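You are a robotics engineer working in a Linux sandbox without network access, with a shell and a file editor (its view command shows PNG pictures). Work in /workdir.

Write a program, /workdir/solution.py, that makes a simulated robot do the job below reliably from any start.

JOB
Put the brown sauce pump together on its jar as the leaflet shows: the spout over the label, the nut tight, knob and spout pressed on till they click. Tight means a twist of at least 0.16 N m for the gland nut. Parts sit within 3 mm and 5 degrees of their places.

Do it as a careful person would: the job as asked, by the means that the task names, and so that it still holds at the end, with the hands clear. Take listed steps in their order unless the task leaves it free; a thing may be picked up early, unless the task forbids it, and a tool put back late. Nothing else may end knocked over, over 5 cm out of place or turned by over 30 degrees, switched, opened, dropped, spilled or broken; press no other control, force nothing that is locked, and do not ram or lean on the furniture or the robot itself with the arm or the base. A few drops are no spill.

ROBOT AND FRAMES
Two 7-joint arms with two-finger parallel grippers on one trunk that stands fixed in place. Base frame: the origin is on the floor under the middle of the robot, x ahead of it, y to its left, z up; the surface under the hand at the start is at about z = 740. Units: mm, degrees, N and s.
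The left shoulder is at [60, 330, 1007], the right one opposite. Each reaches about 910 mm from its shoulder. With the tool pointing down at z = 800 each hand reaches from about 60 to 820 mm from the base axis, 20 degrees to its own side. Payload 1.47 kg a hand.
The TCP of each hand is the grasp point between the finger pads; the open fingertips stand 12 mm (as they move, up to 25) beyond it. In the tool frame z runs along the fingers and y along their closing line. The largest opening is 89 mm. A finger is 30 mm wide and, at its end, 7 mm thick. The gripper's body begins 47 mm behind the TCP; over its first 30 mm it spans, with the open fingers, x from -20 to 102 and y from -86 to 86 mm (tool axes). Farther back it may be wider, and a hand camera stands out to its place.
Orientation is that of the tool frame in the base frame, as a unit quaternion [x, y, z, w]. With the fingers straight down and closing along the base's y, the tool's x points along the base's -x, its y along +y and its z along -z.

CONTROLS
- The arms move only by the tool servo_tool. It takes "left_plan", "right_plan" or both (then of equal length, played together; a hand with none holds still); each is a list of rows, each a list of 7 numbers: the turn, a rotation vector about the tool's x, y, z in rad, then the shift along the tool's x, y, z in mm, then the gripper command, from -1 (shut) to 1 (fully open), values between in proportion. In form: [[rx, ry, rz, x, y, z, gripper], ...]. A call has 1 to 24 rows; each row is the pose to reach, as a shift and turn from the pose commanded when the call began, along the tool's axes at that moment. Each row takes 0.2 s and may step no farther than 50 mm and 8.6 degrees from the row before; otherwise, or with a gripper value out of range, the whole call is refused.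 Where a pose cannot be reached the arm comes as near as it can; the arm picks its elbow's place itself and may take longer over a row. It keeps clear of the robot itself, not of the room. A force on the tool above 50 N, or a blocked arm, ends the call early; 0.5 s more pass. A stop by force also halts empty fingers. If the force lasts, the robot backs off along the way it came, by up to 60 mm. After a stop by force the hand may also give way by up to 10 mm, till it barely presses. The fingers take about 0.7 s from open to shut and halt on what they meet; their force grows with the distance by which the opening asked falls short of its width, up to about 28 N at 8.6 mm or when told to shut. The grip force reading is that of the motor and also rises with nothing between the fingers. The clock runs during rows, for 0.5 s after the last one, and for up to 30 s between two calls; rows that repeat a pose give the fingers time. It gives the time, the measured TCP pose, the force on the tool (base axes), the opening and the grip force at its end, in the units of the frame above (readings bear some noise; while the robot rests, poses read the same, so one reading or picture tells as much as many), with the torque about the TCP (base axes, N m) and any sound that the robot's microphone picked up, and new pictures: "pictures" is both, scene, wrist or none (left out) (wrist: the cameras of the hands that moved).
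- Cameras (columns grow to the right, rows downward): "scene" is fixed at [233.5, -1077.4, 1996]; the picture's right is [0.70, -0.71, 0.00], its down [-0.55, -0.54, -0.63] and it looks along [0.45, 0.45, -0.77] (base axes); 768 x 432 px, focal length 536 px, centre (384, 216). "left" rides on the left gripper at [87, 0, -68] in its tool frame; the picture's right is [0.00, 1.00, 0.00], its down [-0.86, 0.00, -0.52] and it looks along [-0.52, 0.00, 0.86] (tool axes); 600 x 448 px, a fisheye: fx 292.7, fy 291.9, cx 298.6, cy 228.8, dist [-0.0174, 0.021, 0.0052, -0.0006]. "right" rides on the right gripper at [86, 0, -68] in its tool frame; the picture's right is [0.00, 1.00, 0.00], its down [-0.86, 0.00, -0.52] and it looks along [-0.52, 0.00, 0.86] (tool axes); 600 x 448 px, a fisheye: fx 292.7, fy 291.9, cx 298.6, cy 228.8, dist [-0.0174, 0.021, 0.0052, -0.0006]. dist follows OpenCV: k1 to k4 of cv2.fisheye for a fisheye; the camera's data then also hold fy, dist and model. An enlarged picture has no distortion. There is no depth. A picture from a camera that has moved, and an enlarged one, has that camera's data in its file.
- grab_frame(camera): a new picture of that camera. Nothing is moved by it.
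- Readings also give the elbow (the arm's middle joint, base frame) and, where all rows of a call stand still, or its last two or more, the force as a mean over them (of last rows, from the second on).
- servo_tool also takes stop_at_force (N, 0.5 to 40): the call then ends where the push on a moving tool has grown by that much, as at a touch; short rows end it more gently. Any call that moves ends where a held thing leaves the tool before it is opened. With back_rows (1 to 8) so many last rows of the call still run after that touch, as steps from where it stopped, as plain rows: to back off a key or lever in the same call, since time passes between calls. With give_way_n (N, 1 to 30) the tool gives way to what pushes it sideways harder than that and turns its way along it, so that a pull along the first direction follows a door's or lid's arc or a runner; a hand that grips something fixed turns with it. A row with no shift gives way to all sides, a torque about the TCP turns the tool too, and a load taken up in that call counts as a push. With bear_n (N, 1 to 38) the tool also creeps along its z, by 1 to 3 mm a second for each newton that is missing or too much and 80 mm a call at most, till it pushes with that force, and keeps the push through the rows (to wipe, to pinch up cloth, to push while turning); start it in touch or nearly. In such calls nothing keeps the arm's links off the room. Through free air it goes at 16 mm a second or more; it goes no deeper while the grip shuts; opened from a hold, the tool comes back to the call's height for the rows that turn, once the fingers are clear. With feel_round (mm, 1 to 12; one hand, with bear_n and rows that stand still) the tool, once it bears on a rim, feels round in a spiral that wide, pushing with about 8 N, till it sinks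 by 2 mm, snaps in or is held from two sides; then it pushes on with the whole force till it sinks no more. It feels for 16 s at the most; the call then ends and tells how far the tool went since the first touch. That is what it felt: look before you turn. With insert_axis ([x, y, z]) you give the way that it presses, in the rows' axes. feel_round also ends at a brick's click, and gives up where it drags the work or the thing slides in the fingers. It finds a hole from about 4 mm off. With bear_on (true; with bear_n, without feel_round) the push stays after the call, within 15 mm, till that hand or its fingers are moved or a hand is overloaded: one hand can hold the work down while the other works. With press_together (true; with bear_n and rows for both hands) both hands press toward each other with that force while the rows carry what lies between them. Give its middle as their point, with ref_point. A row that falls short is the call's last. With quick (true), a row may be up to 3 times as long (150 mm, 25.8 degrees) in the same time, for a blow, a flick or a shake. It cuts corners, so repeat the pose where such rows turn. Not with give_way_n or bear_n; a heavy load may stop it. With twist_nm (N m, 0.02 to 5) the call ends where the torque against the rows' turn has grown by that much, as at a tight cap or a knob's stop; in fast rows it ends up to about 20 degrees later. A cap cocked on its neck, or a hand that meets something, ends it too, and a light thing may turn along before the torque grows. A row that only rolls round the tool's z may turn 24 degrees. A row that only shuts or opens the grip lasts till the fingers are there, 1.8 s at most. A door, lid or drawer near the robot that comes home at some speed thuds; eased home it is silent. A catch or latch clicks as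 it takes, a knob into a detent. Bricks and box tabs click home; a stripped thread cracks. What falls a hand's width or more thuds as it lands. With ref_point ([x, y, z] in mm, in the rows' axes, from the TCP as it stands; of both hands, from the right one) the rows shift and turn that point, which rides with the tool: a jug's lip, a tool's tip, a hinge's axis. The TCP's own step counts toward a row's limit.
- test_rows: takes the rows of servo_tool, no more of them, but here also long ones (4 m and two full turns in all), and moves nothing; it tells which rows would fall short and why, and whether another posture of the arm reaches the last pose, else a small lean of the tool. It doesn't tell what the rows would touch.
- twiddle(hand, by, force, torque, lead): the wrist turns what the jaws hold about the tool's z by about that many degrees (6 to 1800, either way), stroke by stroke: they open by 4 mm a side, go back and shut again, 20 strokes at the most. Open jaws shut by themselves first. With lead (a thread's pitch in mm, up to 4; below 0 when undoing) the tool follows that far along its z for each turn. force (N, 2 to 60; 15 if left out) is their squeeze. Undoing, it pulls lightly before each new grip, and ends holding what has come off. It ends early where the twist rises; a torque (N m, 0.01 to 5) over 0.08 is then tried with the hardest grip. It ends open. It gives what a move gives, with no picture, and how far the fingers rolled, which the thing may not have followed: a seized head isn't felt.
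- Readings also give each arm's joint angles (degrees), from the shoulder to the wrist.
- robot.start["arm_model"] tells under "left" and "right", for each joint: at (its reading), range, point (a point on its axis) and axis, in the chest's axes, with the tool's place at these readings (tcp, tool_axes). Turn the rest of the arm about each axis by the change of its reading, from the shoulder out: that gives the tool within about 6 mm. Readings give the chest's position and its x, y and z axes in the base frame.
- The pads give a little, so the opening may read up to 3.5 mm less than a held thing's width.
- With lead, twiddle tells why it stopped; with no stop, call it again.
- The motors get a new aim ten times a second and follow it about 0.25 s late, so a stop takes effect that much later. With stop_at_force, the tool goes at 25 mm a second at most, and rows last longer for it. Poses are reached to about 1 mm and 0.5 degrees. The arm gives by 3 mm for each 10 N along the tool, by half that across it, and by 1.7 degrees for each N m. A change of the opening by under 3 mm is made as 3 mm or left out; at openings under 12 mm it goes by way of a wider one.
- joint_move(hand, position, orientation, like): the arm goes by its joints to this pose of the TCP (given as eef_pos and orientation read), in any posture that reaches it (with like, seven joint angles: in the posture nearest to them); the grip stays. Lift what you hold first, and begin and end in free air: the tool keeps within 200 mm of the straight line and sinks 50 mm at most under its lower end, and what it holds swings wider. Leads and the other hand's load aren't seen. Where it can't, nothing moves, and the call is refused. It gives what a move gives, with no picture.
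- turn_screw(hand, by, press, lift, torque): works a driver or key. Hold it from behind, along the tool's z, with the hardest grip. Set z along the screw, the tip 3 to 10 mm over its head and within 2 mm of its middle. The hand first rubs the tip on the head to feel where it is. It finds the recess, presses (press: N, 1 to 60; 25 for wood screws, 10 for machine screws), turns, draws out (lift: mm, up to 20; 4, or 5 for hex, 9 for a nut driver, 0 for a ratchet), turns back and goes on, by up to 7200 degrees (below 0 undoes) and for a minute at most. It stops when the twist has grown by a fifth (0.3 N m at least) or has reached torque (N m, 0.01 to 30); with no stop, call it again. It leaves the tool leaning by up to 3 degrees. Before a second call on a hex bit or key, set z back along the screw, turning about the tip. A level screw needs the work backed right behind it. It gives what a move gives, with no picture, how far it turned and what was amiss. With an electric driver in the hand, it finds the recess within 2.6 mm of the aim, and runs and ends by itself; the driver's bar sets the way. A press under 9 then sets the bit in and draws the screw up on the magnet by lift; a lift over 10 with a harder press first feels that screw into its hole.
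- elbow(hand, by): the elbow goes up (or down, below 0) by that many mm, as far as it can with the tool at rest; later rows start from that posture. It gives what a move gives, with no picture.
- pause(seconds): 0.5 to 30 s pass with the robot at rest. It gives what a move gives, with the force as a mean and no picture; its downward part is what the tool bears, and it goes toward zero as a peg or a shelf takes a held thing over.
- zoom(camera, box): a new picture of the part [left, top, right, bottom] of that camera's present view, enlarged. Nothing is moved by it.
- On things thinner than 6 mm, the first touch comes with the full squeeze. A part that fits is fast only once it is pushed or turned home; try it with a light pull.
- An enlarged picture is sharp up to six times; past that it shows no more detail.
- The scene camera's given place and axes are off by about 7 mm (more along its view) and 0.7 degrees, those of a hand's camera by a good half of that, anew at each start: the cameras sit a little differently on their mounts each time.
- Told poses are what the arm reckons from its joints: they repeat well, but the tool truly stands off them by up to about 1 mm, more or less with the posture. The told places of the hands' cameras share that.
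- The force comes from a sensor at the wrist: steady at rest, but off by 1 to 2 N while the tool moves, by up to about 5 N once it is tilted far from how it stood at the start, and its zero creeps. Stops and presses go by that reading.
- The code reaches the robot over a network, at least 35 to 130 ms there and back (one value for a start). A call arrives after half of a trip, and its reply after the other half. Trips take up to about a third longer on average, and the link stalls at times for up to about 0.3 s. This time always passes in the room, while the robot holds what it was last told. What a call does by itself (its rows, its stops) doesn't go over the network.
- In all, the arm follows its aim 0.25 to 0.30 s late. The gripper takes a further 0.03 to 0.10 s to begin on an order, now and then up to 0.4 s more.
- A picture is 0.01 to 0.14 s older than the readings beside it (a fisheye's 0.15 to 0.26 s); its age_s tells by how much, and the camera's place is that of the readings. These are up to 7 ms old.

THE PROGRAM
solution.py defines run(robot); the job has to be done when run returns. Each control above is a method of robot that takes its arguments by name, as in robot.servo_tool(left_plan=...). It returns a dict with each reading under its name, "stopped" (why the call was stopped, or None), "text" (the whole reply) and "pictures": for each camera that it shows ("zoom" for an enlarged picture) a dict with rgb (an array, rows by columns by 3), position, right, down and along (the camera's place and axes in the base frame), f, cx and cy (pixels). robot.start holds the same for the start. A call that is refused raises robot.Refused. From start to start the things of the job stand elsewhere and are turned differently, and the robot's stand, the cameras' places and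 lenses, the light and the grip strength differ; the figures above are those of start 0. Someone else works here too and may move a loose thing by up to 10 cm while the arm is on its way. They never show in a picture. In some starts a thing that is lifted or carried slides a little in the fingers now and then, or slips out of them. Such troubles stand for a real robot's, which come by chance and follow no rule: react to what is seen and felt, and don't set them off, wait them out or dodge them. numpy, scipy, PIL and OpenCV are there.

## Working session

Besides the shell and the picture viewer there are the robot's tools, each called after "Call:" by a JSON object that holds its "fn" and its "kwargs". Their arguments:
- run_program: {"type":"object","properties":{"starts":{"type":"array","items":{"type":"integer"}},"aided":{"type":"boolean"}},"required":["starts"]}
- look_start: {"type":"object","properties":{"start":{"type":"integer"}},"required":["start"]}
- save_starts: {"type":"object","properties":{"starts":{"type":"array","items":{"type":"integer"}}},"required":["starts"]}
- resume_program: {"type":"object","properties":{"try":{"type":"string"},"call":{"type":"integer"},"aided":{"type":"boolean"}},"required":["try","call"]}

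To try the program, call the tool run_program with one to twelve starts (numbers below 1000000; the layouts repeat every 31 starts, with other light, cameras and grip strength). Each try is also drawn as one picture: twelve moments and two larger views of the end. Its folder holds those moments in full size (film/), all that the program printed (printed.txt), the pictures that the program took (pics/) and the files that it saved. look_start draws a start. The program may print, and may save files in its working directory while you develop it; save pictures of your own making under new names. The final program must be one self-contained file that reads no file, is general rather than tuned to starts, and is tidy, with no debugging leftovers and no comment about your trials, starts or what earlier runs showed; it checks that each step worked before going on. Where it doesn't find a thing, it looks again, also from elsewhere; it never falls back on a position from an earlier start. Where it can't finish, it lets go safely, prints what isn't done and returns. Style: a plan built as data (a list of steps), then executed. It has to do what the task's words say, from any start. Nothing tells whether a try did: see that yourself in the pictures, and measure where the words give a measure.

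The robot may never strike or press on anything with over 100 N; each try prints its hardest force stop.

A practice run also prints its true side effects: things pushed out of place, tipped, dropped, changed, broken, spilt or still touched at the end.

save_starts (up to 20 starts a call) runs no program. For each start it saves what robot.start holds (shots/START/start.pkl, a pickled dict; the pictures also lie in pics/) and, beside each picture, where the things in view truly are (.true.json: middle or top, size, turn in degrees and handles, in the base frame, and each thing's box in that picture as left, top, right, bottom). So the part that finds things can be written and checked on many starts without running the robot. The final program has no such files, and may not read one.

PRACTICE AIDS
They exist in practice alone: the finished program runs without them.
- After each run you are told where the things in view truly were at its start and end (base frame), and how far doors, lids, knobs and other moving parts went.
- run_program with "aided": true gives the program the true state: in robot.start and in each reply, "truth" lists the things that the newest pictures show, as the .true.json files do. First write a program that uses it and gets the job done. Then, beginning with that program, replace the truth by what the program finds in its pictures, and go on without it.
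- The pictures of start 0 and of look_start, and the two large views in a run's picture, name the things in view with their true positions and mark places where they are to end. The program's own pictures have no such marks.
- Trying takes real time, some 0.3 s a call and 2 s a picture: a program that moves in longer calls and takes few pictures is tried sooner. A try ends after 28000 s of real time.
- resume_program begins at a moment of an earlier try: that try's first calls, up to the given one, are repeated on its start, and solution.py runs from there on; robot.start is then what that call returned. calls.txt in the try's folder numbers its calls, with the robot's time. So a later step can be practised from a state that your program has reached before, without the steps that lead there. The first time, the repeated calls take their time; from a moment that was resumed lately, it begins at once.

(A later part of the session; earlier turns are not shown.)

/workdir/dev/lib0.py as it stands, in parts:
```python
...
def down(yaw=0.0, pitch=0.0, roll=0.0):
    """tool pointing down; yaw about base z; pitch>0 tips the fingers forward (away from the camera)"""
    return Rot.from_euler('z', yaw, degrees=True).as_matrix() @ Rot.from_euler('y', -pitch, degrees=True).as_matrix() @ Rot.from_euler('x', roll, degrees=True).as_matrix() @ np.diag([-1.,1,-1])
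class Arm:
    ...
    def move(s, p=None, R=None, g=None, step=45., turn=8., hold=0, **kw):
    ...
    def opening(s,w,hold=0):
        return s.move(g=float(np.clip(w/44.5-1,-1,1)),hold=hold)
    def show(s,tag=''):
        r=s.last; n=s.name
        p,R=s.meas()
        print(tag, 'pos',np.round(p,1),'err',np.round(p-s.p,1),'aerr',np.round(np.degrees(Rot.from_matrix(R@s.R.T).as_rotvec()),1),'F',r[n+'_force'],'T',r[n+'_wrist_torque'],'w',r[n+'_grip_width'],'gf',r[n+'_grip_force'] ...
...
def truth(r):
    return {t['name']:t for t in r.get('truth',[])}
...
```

Call:
{"fn": "run_program", "kwargs": {"starts": [0], "aided": true}}

```text
start 0: the program ran to its end; ended at 30 s after 41 calls; force stops 0; side effects: none; picture: runs/003_start0/film.png
truly, at the start (base frame, mm): brown sauce jar middle [571.0, 136.0, 787.0], turned 135.0 degrees; sauce pump lid middle [647.0, 371.0, 774.0], turned -92.0 degrees; barrel seal middle [467.0, -86.0, 765.0], turned -76.0 degrees; pump barrel middle [448.0, 404.0, 797.0], turned 165.0 degrees; valve ball middle [511.0, 345.0, 774.0], turned -92.0 degrees; pump spring middle [594.0, -183.0, 790.0], turned -76.0 degrees; pump plunger middle [682.0, -162.0, 795.0], turned -76.0 degrees; rod guide middle [484.0, -154.0, 768.0], turned -76.0 degrees; gland nut middle [545.0, -87.0, 780.0], turned -76.0 degrees; plunger knob middle [505.0, -219.0, 774.0], turned -76.0 degrees; pump spout middle [630.0, -61.0, 784.0], turned -76.0 degrees; blue peg board middle [581.0, -130.0, 761.0], turned -76.0 degrees; blue drying board middle [602.0, 392.0, 754.0], turned -92.0 degrees
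truly, at the end (base frame, mm): brown sauce jar middle [571.0, 136.0, 787.0], turned 135.0 degrees; sauce pump lid middle [647.0, 371.0, 774.0], turned -92.0 degrees; barrel seal middle [467.0, -86.0, 765.0], turned -76.0 degrees; pump barrel middle [448.0, 404.0, 797.0], turned 165.0 degrees; valve ball middle [511.0, 345.0, 774.0], turned -92.0 degrees; pump spring middle [594.0, -183.0, 790.0], turned -76.0 degrees; pump plunger middle [682.0, -162.0, 795.0], turned -76.0 degrees; rod guide middle [484.0, -154.0, 768.0], turned -76.0 degrees; gland nut middle [545.0, -87.0, 780.0], turned -76.0 degrees; plunger knob middle [505.0, -219.0, 774.0], turned -76.0 degrees; pump spout middle [630.0, -61.0, 784.0], turned -76.0 degrees; blue peg board middle [581.0, -130.0, 761.0], turned -76.0 degrees; blue drying board middle [602.0, 392.0, 754.0], turned -92.0 degrees; sauce pump leaflet middle [891.0, 83.0, 873.0], turned -81.0 degrees
 pos [ 400.6 -329.2 1083. ] err [0.6 0.8 0. ] aerr [0. 0. 0.] F [-0.1, 0.2, 0.1] T [-0.03, -0.02, 0.0] w 88.8 gf 0.0 stop None j [50.3, -35.4, -35.8, 122.4, -19.8, 87.7, -159.3]
 pos [ 695.5   36.  1015.1] err [0.5 0.3 1. ] aerr [-0.2  0.  -0.2] F [-0.6, 0.5, 0.4] T [-0.08, -0.04, -0.05] w 88.8 gf 0.1 stop None j [39.7, 26.7, -13.0, 85.0, -20.2, 43.9, -130.2]
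sauce pump lid pos [560.7 372.2 911.8] err [-0.   1.2  0.9] aerr [ 0.   0.1 -0. ] F [0.1, 0.6, -0.2] T [-0.09, 0.0, -0.02] w 88.8 gf 0.0 stop None j [91.8, -9.4, -96.1, 130.0, -14.0, 34.8, -175.1]
pump barrel pos [362.1 403.6 933.8] err [ 0.4 -0.4 -0.1] aerr [ 0.   0.1 -0. ] F [-0.2, 0.3, 0.1] T [-0.04, -0.02, -0.01] w 88.8 gf 0.0 stop None j [29.0, -56.0, -42.8, 159.9, -40.9, 57.3, -163.3]
valve ball pos [424.8 344.5 911.2] err [ 0.1 -0.5  0.3] aerr [ 0.   0.2 -0. ] F [-0.7, 0.7, 0.1] T [-0.1, -0.09, -0.01] w 88.8 gf 0.1 stop None j [42.7, -36.2, -46.1, 154.3, -38.2, 43.0, -154.3]
barrel seal pos [380.6 -84.9 901.8] err [-0.1  1.1 -0.1] aerr [-0.2  0.1 -0.3] F [0.2, 0.0, -0.1] T [-0.01, 0.01, -0.01] w 88.8 gf 0.0 stop None j [57.7, -14.9, -16.6, 146.6, -23.0, 38.8, -121.6]
pump spring pos [ 508.1 -182.8  927.1] err [0.4 0.2 0.2] aerr [ 0.1  0.2 -0.1] F [0.2, -0.3, -0.2] T [0.04, 0.02, 0.0] w 88.8 gf 0.0 stop None j [51.7, -6.5, -31.7, 134.4, -13.7, 37.9, -150.2]
pump plunger pos [ 595.4 -162.4  931.9] err [-0.3 -0.4  0. ] aerr [ 0.  -0.1 -0.1] F [-0.3, 0.4, -0.5] T [-0.07, -0.07, -0.02] w 88.8 gf 0.1 stop None j [52.3, 12.1, -35.3, 115.3, 3.4, 40.6, -163.6]
rod guide pos [ 397.4 -154.1  905.3] err [-0.3 -0.1  0.4] aerr [ 0.  -0.1 -0.2] F [0.5, 0.3, 0.1] T [-0.06, 0.06, -0.02] w 88.8 gf 0.1 stop None j [54.3, -22.5, -24.2, 151.9, -27.3, 38.7, -129.1]
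gland nut pos [458.8 -87.  917.1] err [0.1 0.  0.2] aerr [-0.1  0.2 -0.1] F [0.3, -0.2, -0.2] T [0.01, 0.02, 0.0] w 88.8 gf 0.0 stop None j [59.3, -4.9, -25.0, 134.5, -16.8, 38.9, -133.6]
plunger knob pos [ 418.2 -219.1  910.8] err [-0.5 -0.1 -0.1] aerr [ 0.1 -0.1 -0.1] F [-0.1, 0.0, -0.3] T [-0.02, -0.03, -0.01] w 88.8 gf 0.0 stop None j [50.4, -27.1, -31.9, 153.1, -30.4, 39.7, -138.4]
pump spout pos [543.3 -61.  921.8] err [-0.4  0.   0.9] aerr [-0.1  0.2 -0.2] F [0.4, -0.1, 0.3] T [0.01, 0.06, 0.0] w 88.8 gf 0.1 stop None j [59.9, 11.7, -29.8, 116.3, -3.0, 40.9, -146.5]
```

```bash
cd /workdir; cat > dev/mont.py <<'EOF'
import sys,glob
from PIL import Image, ImageDraw
# usage: mont.py out cols width files...
out,cols,w=sys.argv[1],int(sys.argv[2]),int(sys.argv[3]); fs=sys.argv[4:]
ims=[Image.open(f).convert('RGB') for f in fs]
h=max(int(i.height*w/i.width) for i in ims)
rows=(len(ims)+cols-1)//cols
M=Image.new('RGB',(cols*w,rows*h))
for k,(i,f) in enumerate(zip(ims,fs)):
    i=i.resize((w,int(i.height*w/i.width)),Image.LANCZOS); ImageDraw.Draw(i).text((3,3),f.split('/')[-1][:-4],fill=(255,0,255))
    M.paste(i,((k%cols)*w,(k//cols)*h))
M.save(out)
EOF
ls runs/003_start0/pics/*.png; z=(runs/003_start0/pics/*zoom.png); python3 dev/mont.py pics/a.png 2 700 ${z[@]:0:6};  python3 dev/mont.py pics/b.png 4 400 ${z[@]:6}
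```

```text
runs/003_start0/pics/000_left.png
runs/003_start0/pics/000_right.png
runs/003_start0/pics/000_scene.png
runs/003_start0/pics/004_left.png
runs/003_start0/pics/005_zoom.png
runs/003_start0/pics/006_zoom.png
runs/003_start0/pics/007_zoom.png
runs/003_start0/pics/008_zoom.png
runs/003_start0/pics/009_zoom.png
runs/003_start0/pics/010_zoom.png
runs/003_start0/pics/014_left.png
runs/003_start0/pics/015_zoom.png
runs/003_start0/pics/017_left.png
runs/003_start0/pics/018_zoom.png
runs/003_start0/pics/020_left.png
runs/003_start0/pics/021_zoom.png
runs/003_start0/pics/025_right.png
runs/003_start0/pics/026_zoom.png
runs/003_start0/pics/028_right.png
runs/003_start0/pics/029_zoom.png
runs/003_start0/pics/032_right.png
runs/003_start0/pics/033_zoom.png
runs/003_start0/pics/035_right.png
runs/003_start0/pics/036_zoom.png
runs/003_start0/pics/038_right.png
runs/003_start0/pics/039_zoom.png
runs/003_start0/pics/042_right.png
runs/003_start0/pics/043_zoom.png
runs/003_start0/pics/045_right.png
runs/003_start0/pics/046_zoom.png
```

View /workdir/pics/a.png

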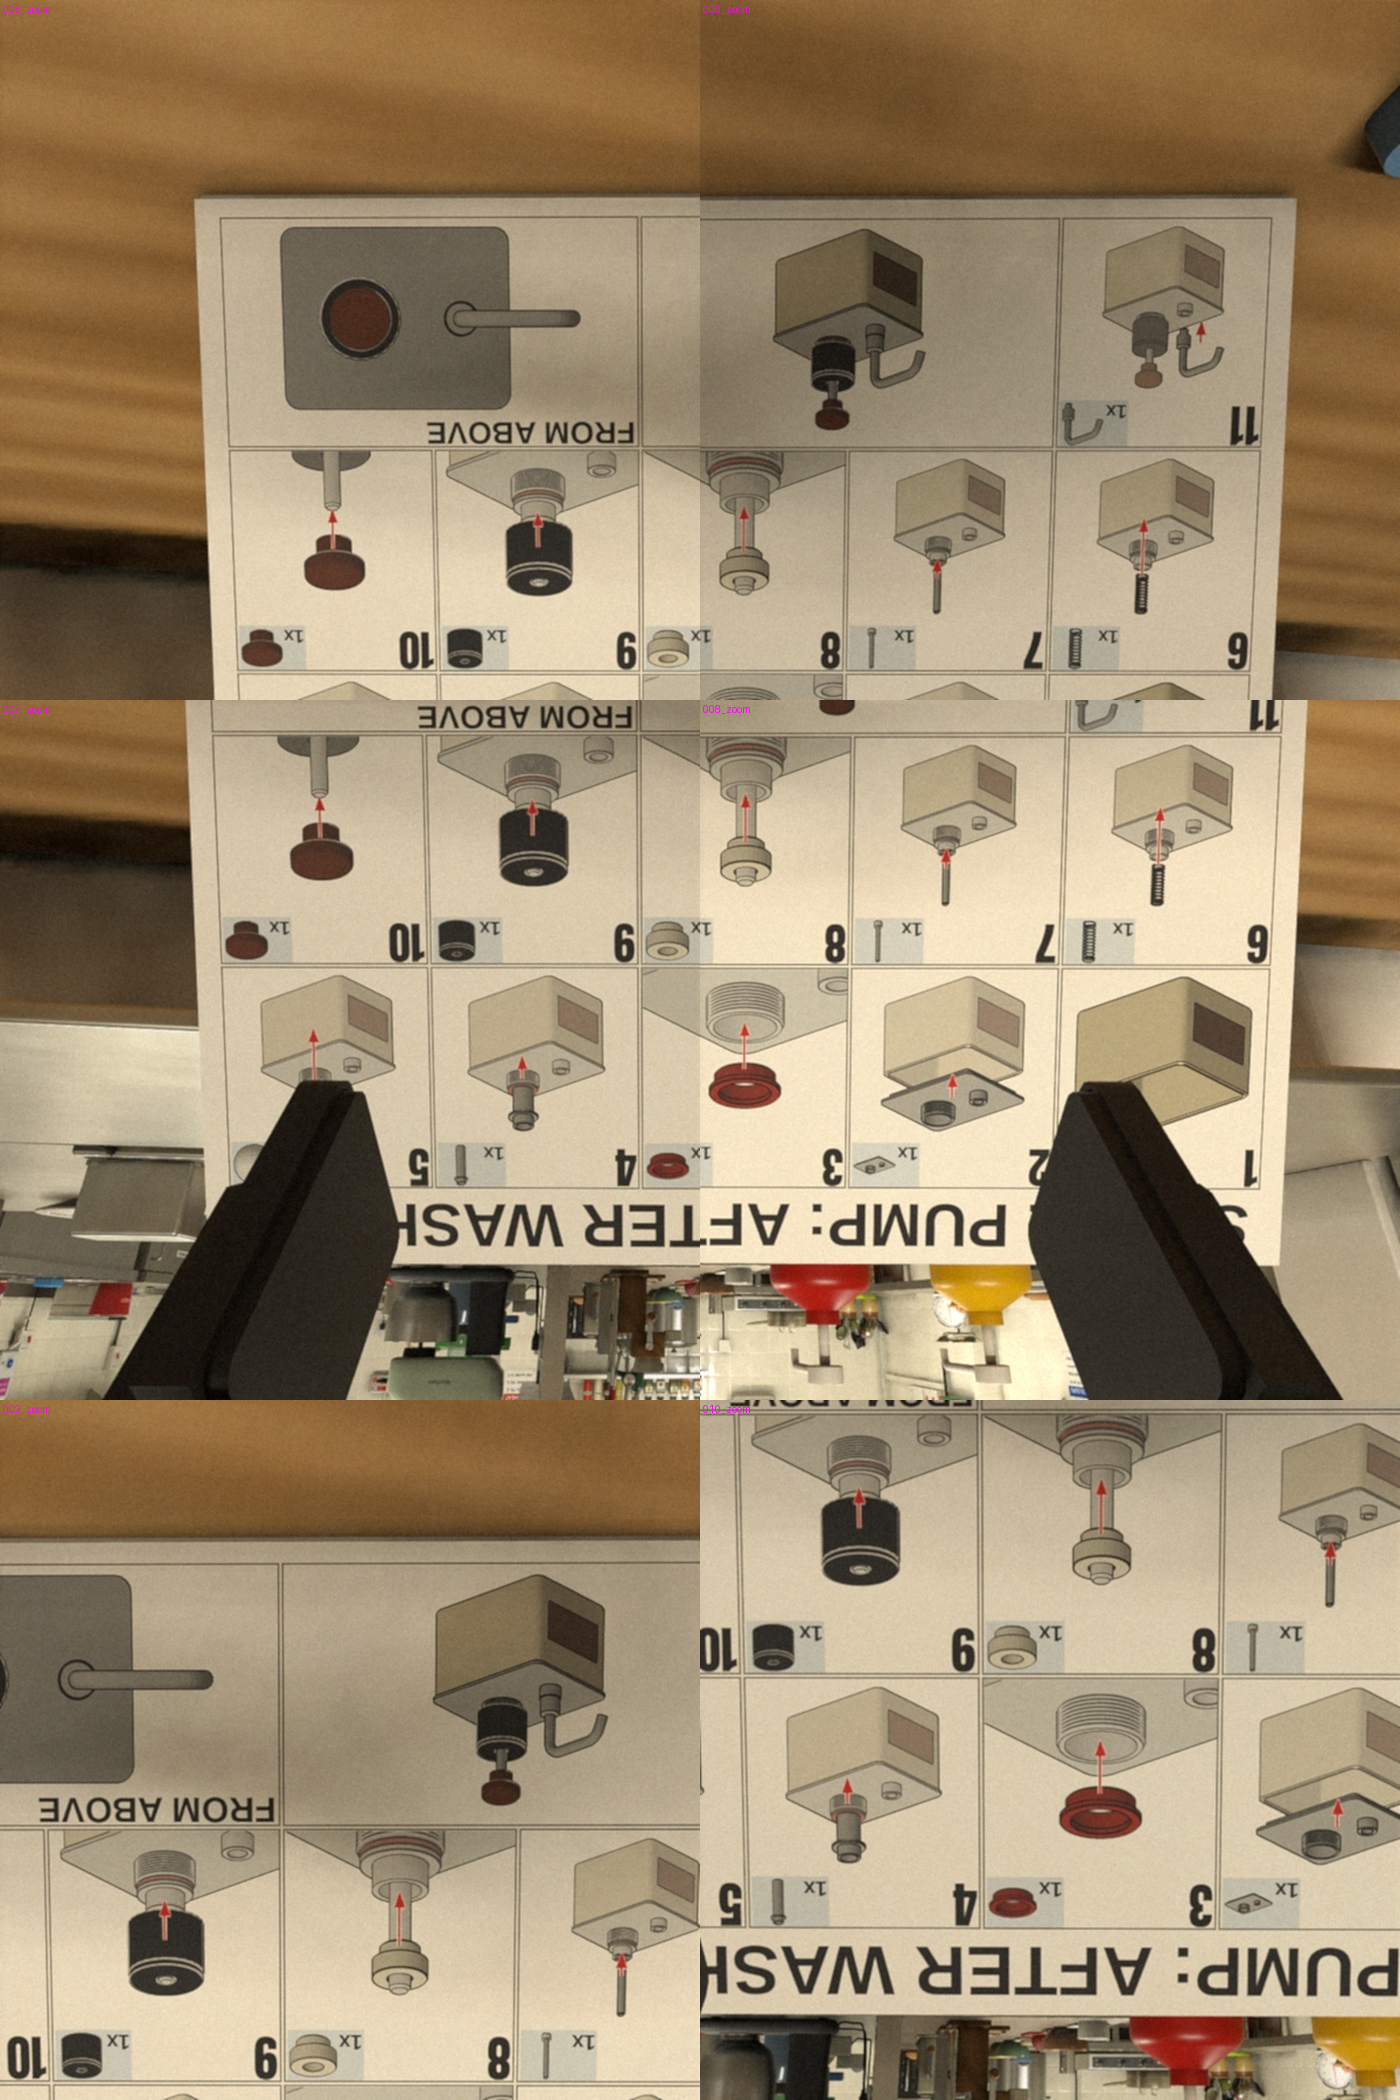

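View /workdir/pics/b.png

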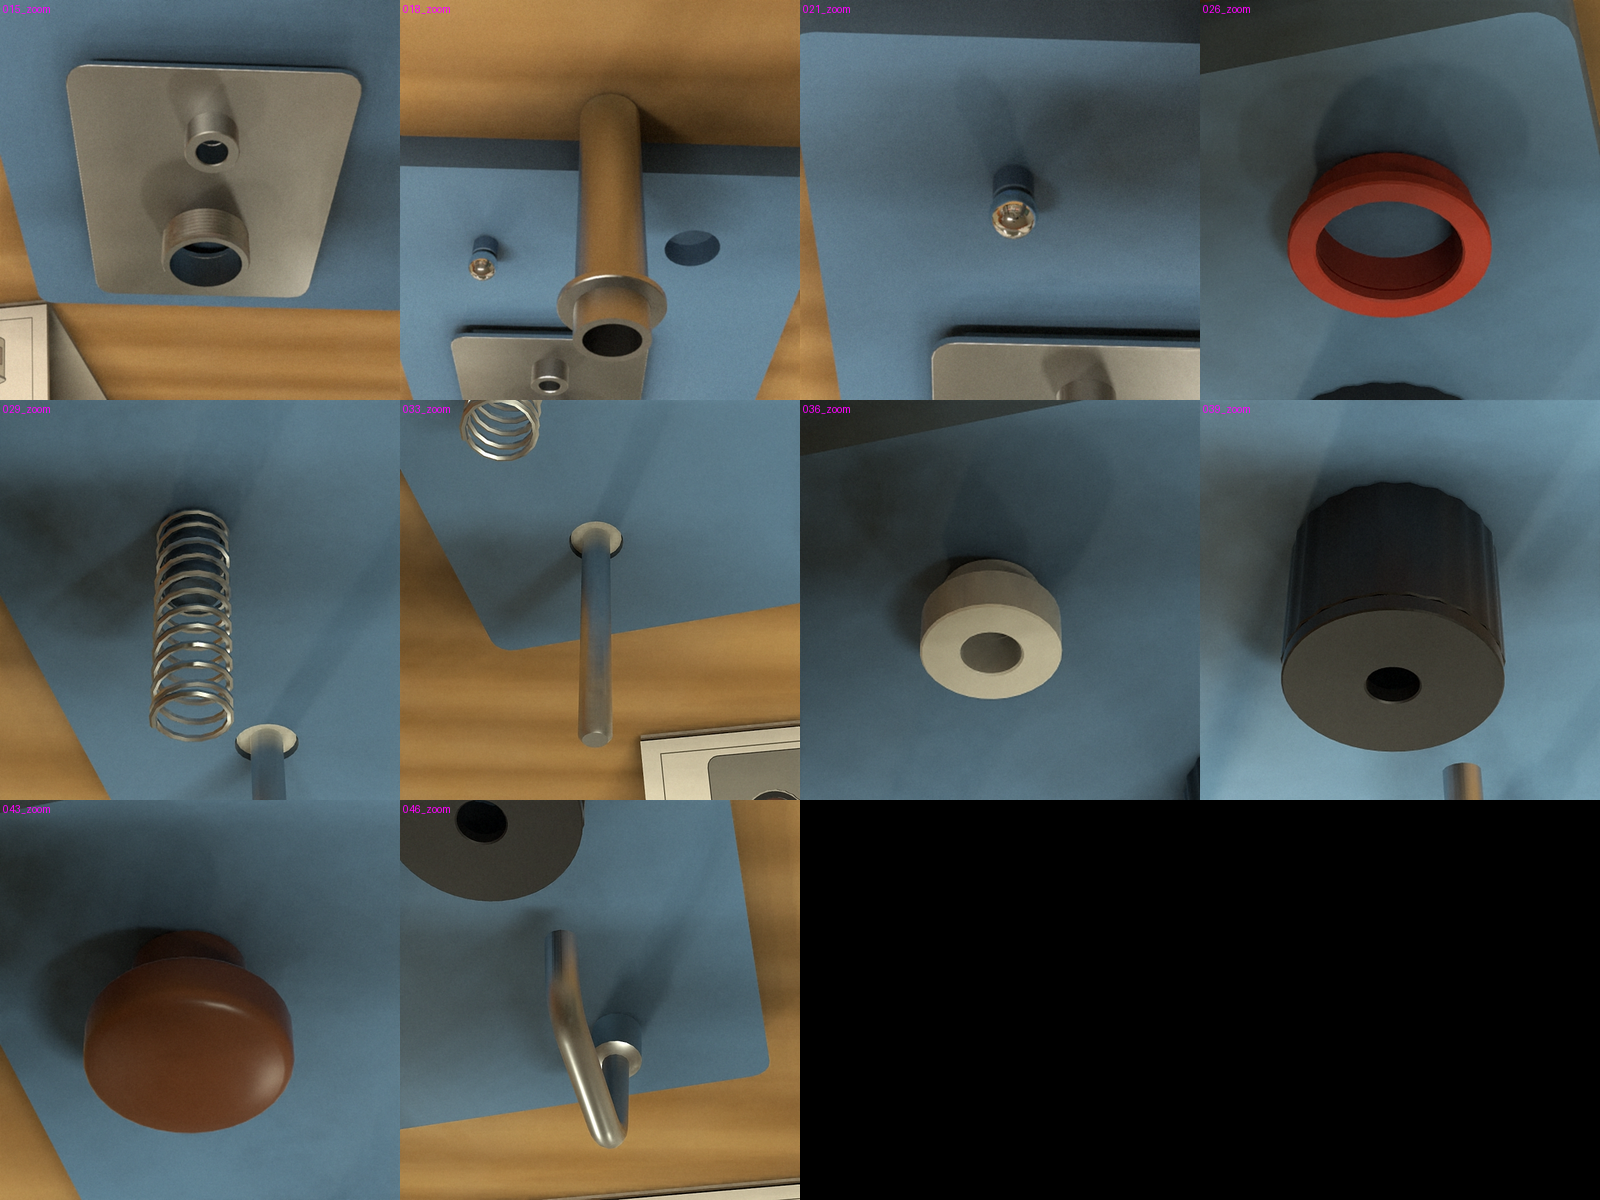

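```bash
cd /workdir; cat >> dev/lib0.py <<'EOF'
def jmove(A,p,R,like=None):
    kw={} if like is None else {'like':like}
    r=A.robot.joint_move(hand=A.name,position=list(map(float,p)),orientation=list(map(float,Rot.from_matrix(R).as_quat())),**kw)
    A.last=r; A.p=np.array(p,float); A.R=R
    return r
def yawto(A,p,y0,y1,pitch=0):
    n=int(max(1,np.ceil(abs(y1-y0)/90)));p0=A.p.copy()
    for i in range(1,n+1): r=A.move(p0+(np.array(p)-p0)*i/n,down(y0+(y1-y0)*i/n,pitch))
    return r
def snap(robot,cam,box,name):
    r=robot.zoom(camera=cam,box=box); pickle.dump(r,open(name+'.pkl','wb')); return r
EOF
cat > dev/e2.py <<'EOF'
def run(robot):
    L=Arm(robot,'left'); Rr=Arm(robot,'right')
    T=truth(robot.start)
    S=np.array([430,-110,1020.])
    Rr.move(S,down(-80)); Rr.move(S,down(-90)); Rr.show()
    R=down(-90,59); along=R@np.array([-0.517,0,0.856]); cam=S+[0,0,-15]-along*260
    r=jmove(L,cam-R@np.array([86.5,0,-68]),R); print(r['text']); L.show()
    robot.grab_frame(camera='left')
    for w in (89,70,50,37,25,12,0):
        Rr.opening(w,3); Rr.show(f'w{w}')
        snap(robot,'left',[219,140,379,300],f'open{w}')
    Rr.opening(37,3)
    Rr.move(S,down(0)); snap(robot,'left',[179,100,419,340],f'side37')
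    by=-76+90
    for n,z,w,yaw,off in (('barrel seal',785,55,by,0),('pump spring',820,35,by,0),('pump plunger',842,35,by,0),('rod guide',790,45,by,0),('gland nut',803,68,by,0),('plunger knob',796,55,by,0),('pump spout',830,35,by,26)):
        c=np.array(T[n]['centre']); c[:2]+=off*np.array([np.cos(np.radians(by)),np.sin(np.radians(by))])
        Rr.move([c[0],c[1],920],down(yaw),g=w/44.5-1); Rr.move([c[0],c[1],z],step=20,hold=1); Rr.show(n)
        r=Rr.move(g=-1); Rr.show(n)
        snap(robot,'right',[199,230,399,430],n.replace(' ','_')+'_grip')
        Rr.move([c[0],c[1],920],step=20); Rr.move(S,down(-90 if n!='pump spout' else 0),hold=2); Rr.show(n)
        snap(robot,'left',[229,170,369,310] if n not in('pump plunger','pump spout') else [209,170,389,350],n.replace(' ','_'))
        Rr.move([c[0],c[1],920],down(yaw));Rr.move([c[0],c[1],z+30],step=20); Rr.move([c[0],c[1],z+0.5],step=10,stop_at_force=6); Rr.show(n)
        Rr.opening(w,1); Rr.move([c[0],c[1],920],step=30)
EOF
cat dev/lib0.py dev/e2.py > solution.py
```

```text
(no output)
```

Call:
{"fn": "run_program", "kwargs": {"starts": [0], "aided": true}}

```text
start 0: the program ran to its end; ended at 165 s after 105 calls; force stops 0; side effects: none; picture: runs/004_start0/film.png
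truly, at the start (base frame, mm): brown sauce jar middle [571.0, 136.0, 787.0], turned 135.0 degrees; sauce pump lid middle [647.0, 371.0, 774.0], turned -92.0 degrees; barrel seal middle [467.0, -86.0, 765.0], turned -76.0 degrees; pump barrel middle [448.0, 404.0, 797.0], turned 165.0 degrees; valve ball middle [511.0, 345.0, 774.0], turned -92.0 degrees; pump spring middle [594.0, -183.0, 790.0], turned -76.0 degrees; pump plunger middle [682.0, -162.0, 795.0], turned -76.0 degrees; rod guide middle [484.0, -154.0, 768.0], turned -76.0 degrees; gland nut middle [545.0, -87.0, 780.0], turned -76.0 degrees; plunger knob middle [505.0, -219.0, 774.0], turned -76.0 degrees; pump spout middle [630.0, -61.0, 784.0], turned -76.0 degrees; blue peg board middle [581.0, -130.0, 761.0], turned -76.0 degrees; blue drying board middle [602.0, 392.0, 754.0], turned -92.0 degrees
truly, at the end (base frame, mm): brown sauce jar middle [571.0, 136.0, 787.0], turned 135.0 degrees; sauce pump lid middle [647.0, 371.0, 774.0], turned -92.0 degrees; barrel seal middle [467.0, -86.0, 765.0], turned -86.0 degrees; pump barrel middle [448.0, 404.0, 797.0], turned 165.0 degrees; valve ball middle [511.0, 345.0, 774.0], turned -92.0 degrees; pump spring middle [594.0, -183.0, 790.0], turned -94.0 degrees; pump plunger middle [682.0, -162.0, 795.0], turned -88.0 degrees; rod guide middle [484.0, -154.0, 768.0], turned -76.0 degrees; gland nut middle [544.0, -87.0, 780.0], turned -76.0 degrees; plunger knob middle [505.0, -218.0, 774.0], turned -76.0 degrees; pump spout middle [630.0, -62.0, 784.0], turned -75.0 degrees; blue peg board middle [581.0, -130.0, 761.0], turned -76.0 degrees; sauce pump leaflet middle [891.0, 83.0, 873.0], turned -81.0 degrees
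guide pos [ 483.6 -154.1  790.1] err [-0.4 -0.1 -0.4] aerr [-0.1  0.1 -0.2] F [-0.2, 0.3, 0.0] T [-0.06, -0.02, 0.0] w 25.6 gf 28.0 stop None j [7.4, 15.5, 15.1, 130.7, -7.2, 34.6, -166.0]
gland nut pos [544.8 -86.4 802.9] err [-0.2  0.6 -0.1] aerr [-0.1 -0.  -0.2] F [0.0, -0.1, -0.2] T [0.02, -0.01, 0.0] w 67.7 gf 0.1 stop None j [13.0, 27.0, 14.9, 110.6, -9.9, 43.7, -160.4]
gland nut pos [544.8 -86.5 803.1] err [-0.2  0.5  0.1] aerr [-0.2 -0.  -0.2] F [0.0, 0.3, -0.1] T [-0.06, -0.01, 0.01] w 50.0 gf 28.0 stop None j [13.0, 27.0, 14.9, 110.6, -9.9, 43.7, -160.3]
gland nut pos [ 430.1 -109.5 1020.3] err [0.1 0.5 0.3] aerr [-0.2 -0.   0.3] F [0.2, 0.2, -0.8] T [-0.03, 0.03, -0.01] w 50.0 gf 27.7 stop None j [13.3, -9.4, 16.3, 117.8, 2.6, 71.3, -61.7]
gland nut pos [544.9 -86.9 803.3] err [-0.1  0.1 -0.2] aerr [-0.   0.2  0. ] F [-0.2, 0.4, -0.8] T [-0.08, -0.03, 0.0] w 50.0 gf 28.1 stop None j [11.7, 27.1, 16.1, 110.5, -10.4, 44.0, -160.3]
plunger knob pos [ 504.8 -218.7  795.7] err [-0.2  0.3 -0.3] aerr [0.1 0.2 0. ] F [0.0, 0.0, -0.5] T [-0.01, -0.01, 0.0] w 54.8 gf 0.1 stop None j [-41.6, 25.5, 55.9, 129.0, -32.7, 41.1, -156.5]
plunger knob pos [ 504.7 -218.9  795.7] err [-0.3  0.1 -0.3] aerr [0.1 0.2 0. ] F [0.2, 0.3, -0.6] T [-0.05, 0.03, 0.01] w 38.0 gf 28.1 stop None j [-41.6, 25.4, 55.9, 129.1, -32.7, 41.0, -156.5]
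plunger knob pos [ 429.7 -109.3 1019.7] err [-0.3  0.7 -0.3] aerr [0.1 0.1 0.2] F [-0.1, 0.5, -0.4] T [-0.09, -0.02, 0.0] w 38.0 gf 28.0 stop None j [-96.3, 14.1, 131.9, 117.8, -10.8, 72.1, -50.4]
plunger knob pos [ 504.8 -218.2  796.3] err [-0.2  0.8 -0.2] aerr [-0.1 -0.  -0.1] F [0.1, 0.6, -0.2] T [-0.1, 0.02, 0.0] w 38.0 gf 28.3 stop None j [-46.8, 29.6, 61.8, 128.5, -39.2, 43.7, -151.8]
pump spout pos [655.  -53.5 829.5] err [-0.2  1.2 -0.5] aerr [-0.1 -0.  -0.1] F [0.1, 0.1, -0.1] T [-0.04, 0.02, 0.0] w 35.2 gf 0.0 stop None j [-5.1, 56.2, 49.4, 72.4, -42.4, 69.7, -148.4]
pump spout pos [655.3 -53.8 830.5] err [0.1 0.9 0.5] aerr [-0.1 -0.1 -0.1] F [0.0, 0.4, 0.9] T [-0.03, 0.02, 0.0] w 10.0 gf 27.3 stop None j [-5.1, 56.1, 49.5, 72.4, -42.4, 69.7, -148.5]
pump spout pos [ 430.2 -109.9 1019.6] err [ 0.2  0.1 -0.4] aerr [-0.1  0.1  0. ] F [-0.1, 0.4, -0.4] T [-0.08, -0.02, 0.0] w 10.0 gf 28.4 stop None j [-77.1, 22.5, 117.5, 117.1, -20.6, 74.8, -132.1]
pump spout pos [655.6 -54.4 830.4] err [ 0.4  0.3 -0.1] aerr [0. 0. 0.] F [0.8, 0.4, -0.5] T [-0.06, 0.04, 0.0] w 10.0 gf 27.3 stop None j [-5.2, 56.1, 49.3, 72.4, -42.1, 69.7, -148.7]
```

```bash
cd /workdir; cut -c1-150 runs/004_start0/printed.txt | sed 's/ j \[.*//' | head -60; ls runs/004_start0; z=(runs/004_start0/pics/*zoom.png); echo ${#z[@]}; python3 dev/mont.py pics/a.png 4 400 ${z[@]:0:8};  python3 dev/mont.py pics/b.png 4 400 ${z[@]:8}
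```

```text
 pos [ 430.2 -109.9 1019.8] err [ 0.2  0.1 -0.2] aerr [ 0.1 -0.1 -0.2] F [0.3, 0.3, 0.1] T [-0.05, 0.05, 0.0] w 88.8 gf 0.1 stop None
time: 9.2
left_eef_pos: [430.3, 46.9, 1043.2]
left_orientation: [0.616, 0.615, -0.348, 0.349]
left_force: [-0.9, 0.1, -0.2]
left_wrist_torque: [-0.04, -0.06, 0.11]
left_grip_width: 88.8
left_grip_force: 0.0
left_joint angles: [14.7, -14.4, 1.1, 135.4, 69.0, 62.4, 68.5]
left_elbow: [38.0, 334.8, 1303.9]
right_eef_pos: [429.9, -109.7, 1019.8]
right_orientation: [0.708, 0.706, 0.001, -0.001]
right_force: [0.4, 0.2, 0.6]
right_wrist_torque: [-0.03, 0.07, -0.01]
right_grip_width: 88.8
right_grip_force: 0.0
right_joint angles: [45.9, -9.4, -14.1, 118.1, -2.3, 71.1, -57.2]
right_elbow: [70.8, -336.9, 1303.9]
chest position: [0.0, -0.2, 1006.9]
chest axes: [[1.0, 0.0, 0.0001], [0.0, 1.0, 0.0], [-0.0001, 0.0, 1.0]]
 pos [ 430.3   46.9 1043.2] err [ 0.3 -0.3 -0.3] aerr [-0.  -0.1 -0. ] F [-0.9, 0.1, -0.2] T [-0.04, -0.06, 0.11] w 88.8 gf 0.0 stop None
w89 pos [ 430.  -109.8 1019.7] err [ 0.   0.2 -0.3] aerr [ 0.2  0.  -0.2] F [0.5, 0.0, 0.3] T [0.0, 0.08, -0.01] w 88.8 gf 0.0 stop None
w70 pos [ 430.  -109.8 1019.7] err [ 0.   0.2 -0.3] aerr [ 0.2  0.  -0.2] F [0.3, 0.2, 0.4] T [-0.03, 0.05, -0.01] w 70.0 gf 0.1 stop None
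w50 pos [ 430.  -109.8 1019.7] err [ 0.   0.2 -0.3] aerr [ 0.2  0.  -0.2] F [0.4, 0.4, 0.6] T [-0.07, 0.06, -0.01] w 50.0 gf 0.2 stop None
w37 pos [ 430.  -109.8 1019.7] err [ 0.   0.2 -0.3] aerr [ 0.2  0.  -0.2] F [0.6, 0.1, 0.3] T [-0.03, 0.1, -0.01] w 36.9 gf 0.0 stop None
w25 pos [ 430.  -109.8 1019.7] err [ 0.   0.2 -0.3] aerr [ 0.2  0.  -0.2] F [0.5, 0.1, 0.3] T [-0.03, 0.07, -0.01] w 24.8 gf 0.1 stop None
w12 pos [ 430.  -109.8 1019.7] err [ 0.   0.2 -0.3] aerr [ 0.2  0.  -0.2] F [0.4, -0.1, 0.3] T [0.01, 0.05, -0.01] w 12.0 gf 0.0 stop None
w0 pos [ 430.  -109.8 1019.7] err [ 0.   0.2 -0.3] aerr [ 0.2  0.  -0.2] F [0.7, 0.2, 0.5] T [-0.03, 0.1, -0.01] w 0.0 gf 22.5 stop None
barrel seal pos [467.  -86.7 784.6] err [ 0.  -0.7 -0.4] aerr [0.2 0.  0. ] F [0.3, -0.2, -0.1] T [0.02, 0.04, 0.0] w 54.8 gf 0.0 stop None
barrel seal pos [466.9 -86.  786.1] err [-0.1  0.   1.1] aerr [ 0.2 -0.1  0. ] F [0.1, -0.5, 2.9] T [0.0, 0.04, 0.0] w 16.8 gf 27.8 stop None
barrel seal pos [ 429.7 -109.9 1020.1] err [-0.3  0.1  0.1] aerr [ 0.  -0.2 -0. ] F [0.1, 0.0, -0.2] T [-0.02, 0.02, -0.01] w 16.8 gf 27.6 stop None j
barrel seal pos [467.  -86.3 785.5] err [ 0.  -0.3  0. ] aerr [ 0.2  0.1 -0.3] F [0.2, 0.5, 0.0] T [-0.09, 0.02, 0.0] w 16.8 gf 28.0 stop None
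pump spring pos [ 593.5 -182.6  819.8] err [-0.5  0.4 -0.2] aerr [0.1 0.1 0.1] F [0.1, 0.1, 0.2] T [-0.02, 0.02, 0.0] w 34.4 gf 0.1 stop None
pump spring pos [ 593.5 -182.7  820.1] err [-0.5  0.3  0.1] aerr [-0.   0.1  0.1] F [0.0, 0.1, 0.5] T [-0.04, 0.0, 0.0] w 18.4 gf 28.0 stop None
pump spring pos [ 429.5 -110.  1019.7] err [-0.5  0.  -0.3] aerr [-0.   0.2  0.3] F [-0.3, 0.3, -0.2] T [-0.06, -0.04, 0.0] w 17.6 gf 27.8 stop None j
pump spring pos [ 593.9 -183.   820.4] err [-0.1  0.  -0.1] aerr [-0.   0.1  0. ] F [0.2, -0.2, -0.2] T [0.02, 0.02, 0.0] w 17.6 gf 28.3 stop None
pump plunger pos [ 682.  -162.4  842.1] err [ 0.  -0.4  0.1] aerr [-0.   0.1  0. ] F [-0.1, -0.4, -0.1] T [0.05, -0.02, 0.01] w 34.8 gf 0.0 stop None 
pump plunger pos [ 682.  -162.2  842.3] err [ 0.  -0.2  0.3] aerr [-0.   0.1  0. ] F [-0.4, -0.2, -0.3] T [0.03, -0.05, 0.01] w 10.0 gf 27.7 stop None
pump plunger pos [ 430.  -109.9 1020.1] err [0.  0.1 0.1] aerr [-0.   0.3  0.2] F [0.3, 0.3, -0.7] T [-0.05, 0.03, 0.0] w 9.6 gf 27.3 stop None
pump plunger pos [ 681.6 -162.   842.5] err [-0.4  0.   0. ] aerr [-0.   0.1 -0.1] F [0.1, 0.3, 0.0] T [-0.07, 0.01, 0.0] w 9.6 gf 27.6 stop None
rod guide pos [ 484.  -153.7  790.1] err [0.  0.3 0.1] aerr [-0.   0.1 -0.1] F [-0.2, 0.1, 0.5] T [-0.03, -0.02, 0.01] w 44.8 gf 0.2 stop None
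rod guide pos [ 483.9 -153.8  790.2] err [-0.1  0.2  0.2] aerr [-0.   0.1 -0.1] F [-0.2, 0.1, 0.8] T [-0.03, -0.03, 0.01] w 25.6 gf 28.3 stop None
rod guide pos [ 429.4 -109.9 1020.2] err [-0.6  0.1  0.2] aerr [-0.1 -0.1  0.2] F [0.4, 0.3, 0.3] T [-0.06, 0.06, -0.01] w 25.6 gf 27.9 stop None
rod guide pos [ 483.6 -154.1  790.1] err [-0.4 -0.1 -0.4] aerr [-0.1  0.1 -0.2] F [-0.2, 0.3, 0.0] T [-0.06, -0.02, 0.0] w 25.6 gf 28.0 stop None
gland nut pos [544.8 -86.4 802.9] err [-0.2  0.6 -0.1] aerr [-0.1 -0.  -0.2] F [0.0, -0.1, -0.2] T [0.02, -0.01, 0.0] w 67.7 gf 0.1 stop None
gland nut pos [544.8 -86.5 803.1] err [-0.2  0.5  0.1] aerr [-0.2 -0.  -0.2] F [0.0, 0.3, -0.1] T [-0.06, -0.01, 0.01] w 50.0 gf 28.0 stop None
gland nut pos [ 430.1 -109.5 1020.3] err [0.1 0.5 0.3] aerr [-0.2 -0.   0.3] F [0.2, 0.2, -0.8] T [-0.03, 0.03, -0.01] w 50.0 gf 27.7 stop None
gland nut pos [544.9 -86.9 803.3] err [-0.1  0.1 -0.2] aerr [-0.   0.2  0. ] F [-0.2, 0.4, -0.8] T [-0.08, -0.03, 0.0] w 50.0 gf 28.1 stop None
plunger knob pos [ 504.8 -218.7  795.7] err [-0.2  0.3 -0.3] aerr [0.1 0.2 0. ] F [0.0, 0.0, -0.5] T [-0.01, -0.01, 0.0] w 54.8 gf 0.1 stop None
plunger knob pos [ 504.7 -218.9  795.7] err [-0.3  0.1 -0.3] aerr [0.1 0.2 0. ] F [0.2, 0.3, -0.6] T [-0.05, 0.03, 0.01] w 38.0 gf 28.1 stop None
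plunger knob pos [ 429.7 -109.3 1019.7] err [-0.3  0.7 -0.3] aerr [0.1 0.1 0.2] F [-0.1, 0.5, -0.4] T [-0.09, -0.02, 0.0] w 38.0 gf 28.0 stop None
plunger knob pos [ 504.8 -218.2  796.3] err [-0.2  0.8 -0.2] aerr [-0.1 -0.  -0.1] F [0.1, 0.6, -0.2] T [-0.1, 0.02, 0.0] w 38.0 gf 28.3 stop None
pump spout pos [655.  -53.5 829.5] err [-0.2  1.2 -0.5] aerr [-0.1 -0.  -0.1] F [0.1, 0.1, -0.1] T [-0.04, 0.02, 0.0] w 35.2 gf 0.0 stop None
pump spout pos [655.3 -53.8 830.5] err [0.1 0.9 0.5] aerr [-0.1 -0.1 -0.1] F [0.0, 0.4, 0.9] T [-0.03, 0.02, 0.0] w 10.0 gf 27.3 stop None
pump spout pos [ 430.2 -109.9 1019.6] err [ 0.2  0.1 -0.4] aerr [-0.1  0.1  0. ] F [-0.1, 0.4, -0.4] T [-0.08, -0.02, 0.0] w 10.0 gf 28.4 stop None j 
pump spout pos [655.6 -54.4 830.4] err [ 0.4  0.3 -0.1] aerr [0. 0. 0.] F [0.8, 0.4, -0.5] T [-0.06, 0.04, 0.0] w 10.0 gf 27.3 stop None
barrel_seal.pkl
barrel_seal_grip.pkl
calls.txt
film
film.png
gland_nut.pkl
gland_nut_grip.pkl
open0.pkl
open12.pkl
open25.pkl
open37.pkl
open50.pkl
open70.pkl
open89.pkl
pics
plunger_knob.pkl
plunger_knob_grip.pkl
printed.txt
pump_plunger.pkl
pump_plunger_grip.pkl
pump_spout.pkl
pump_spout_grip.pkl
pump_spring.pkl
pump_spring_grip.pkl
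rod_guide.pkl
rod_guide_grip.pkl
side37.pkl
solution.py
22
```

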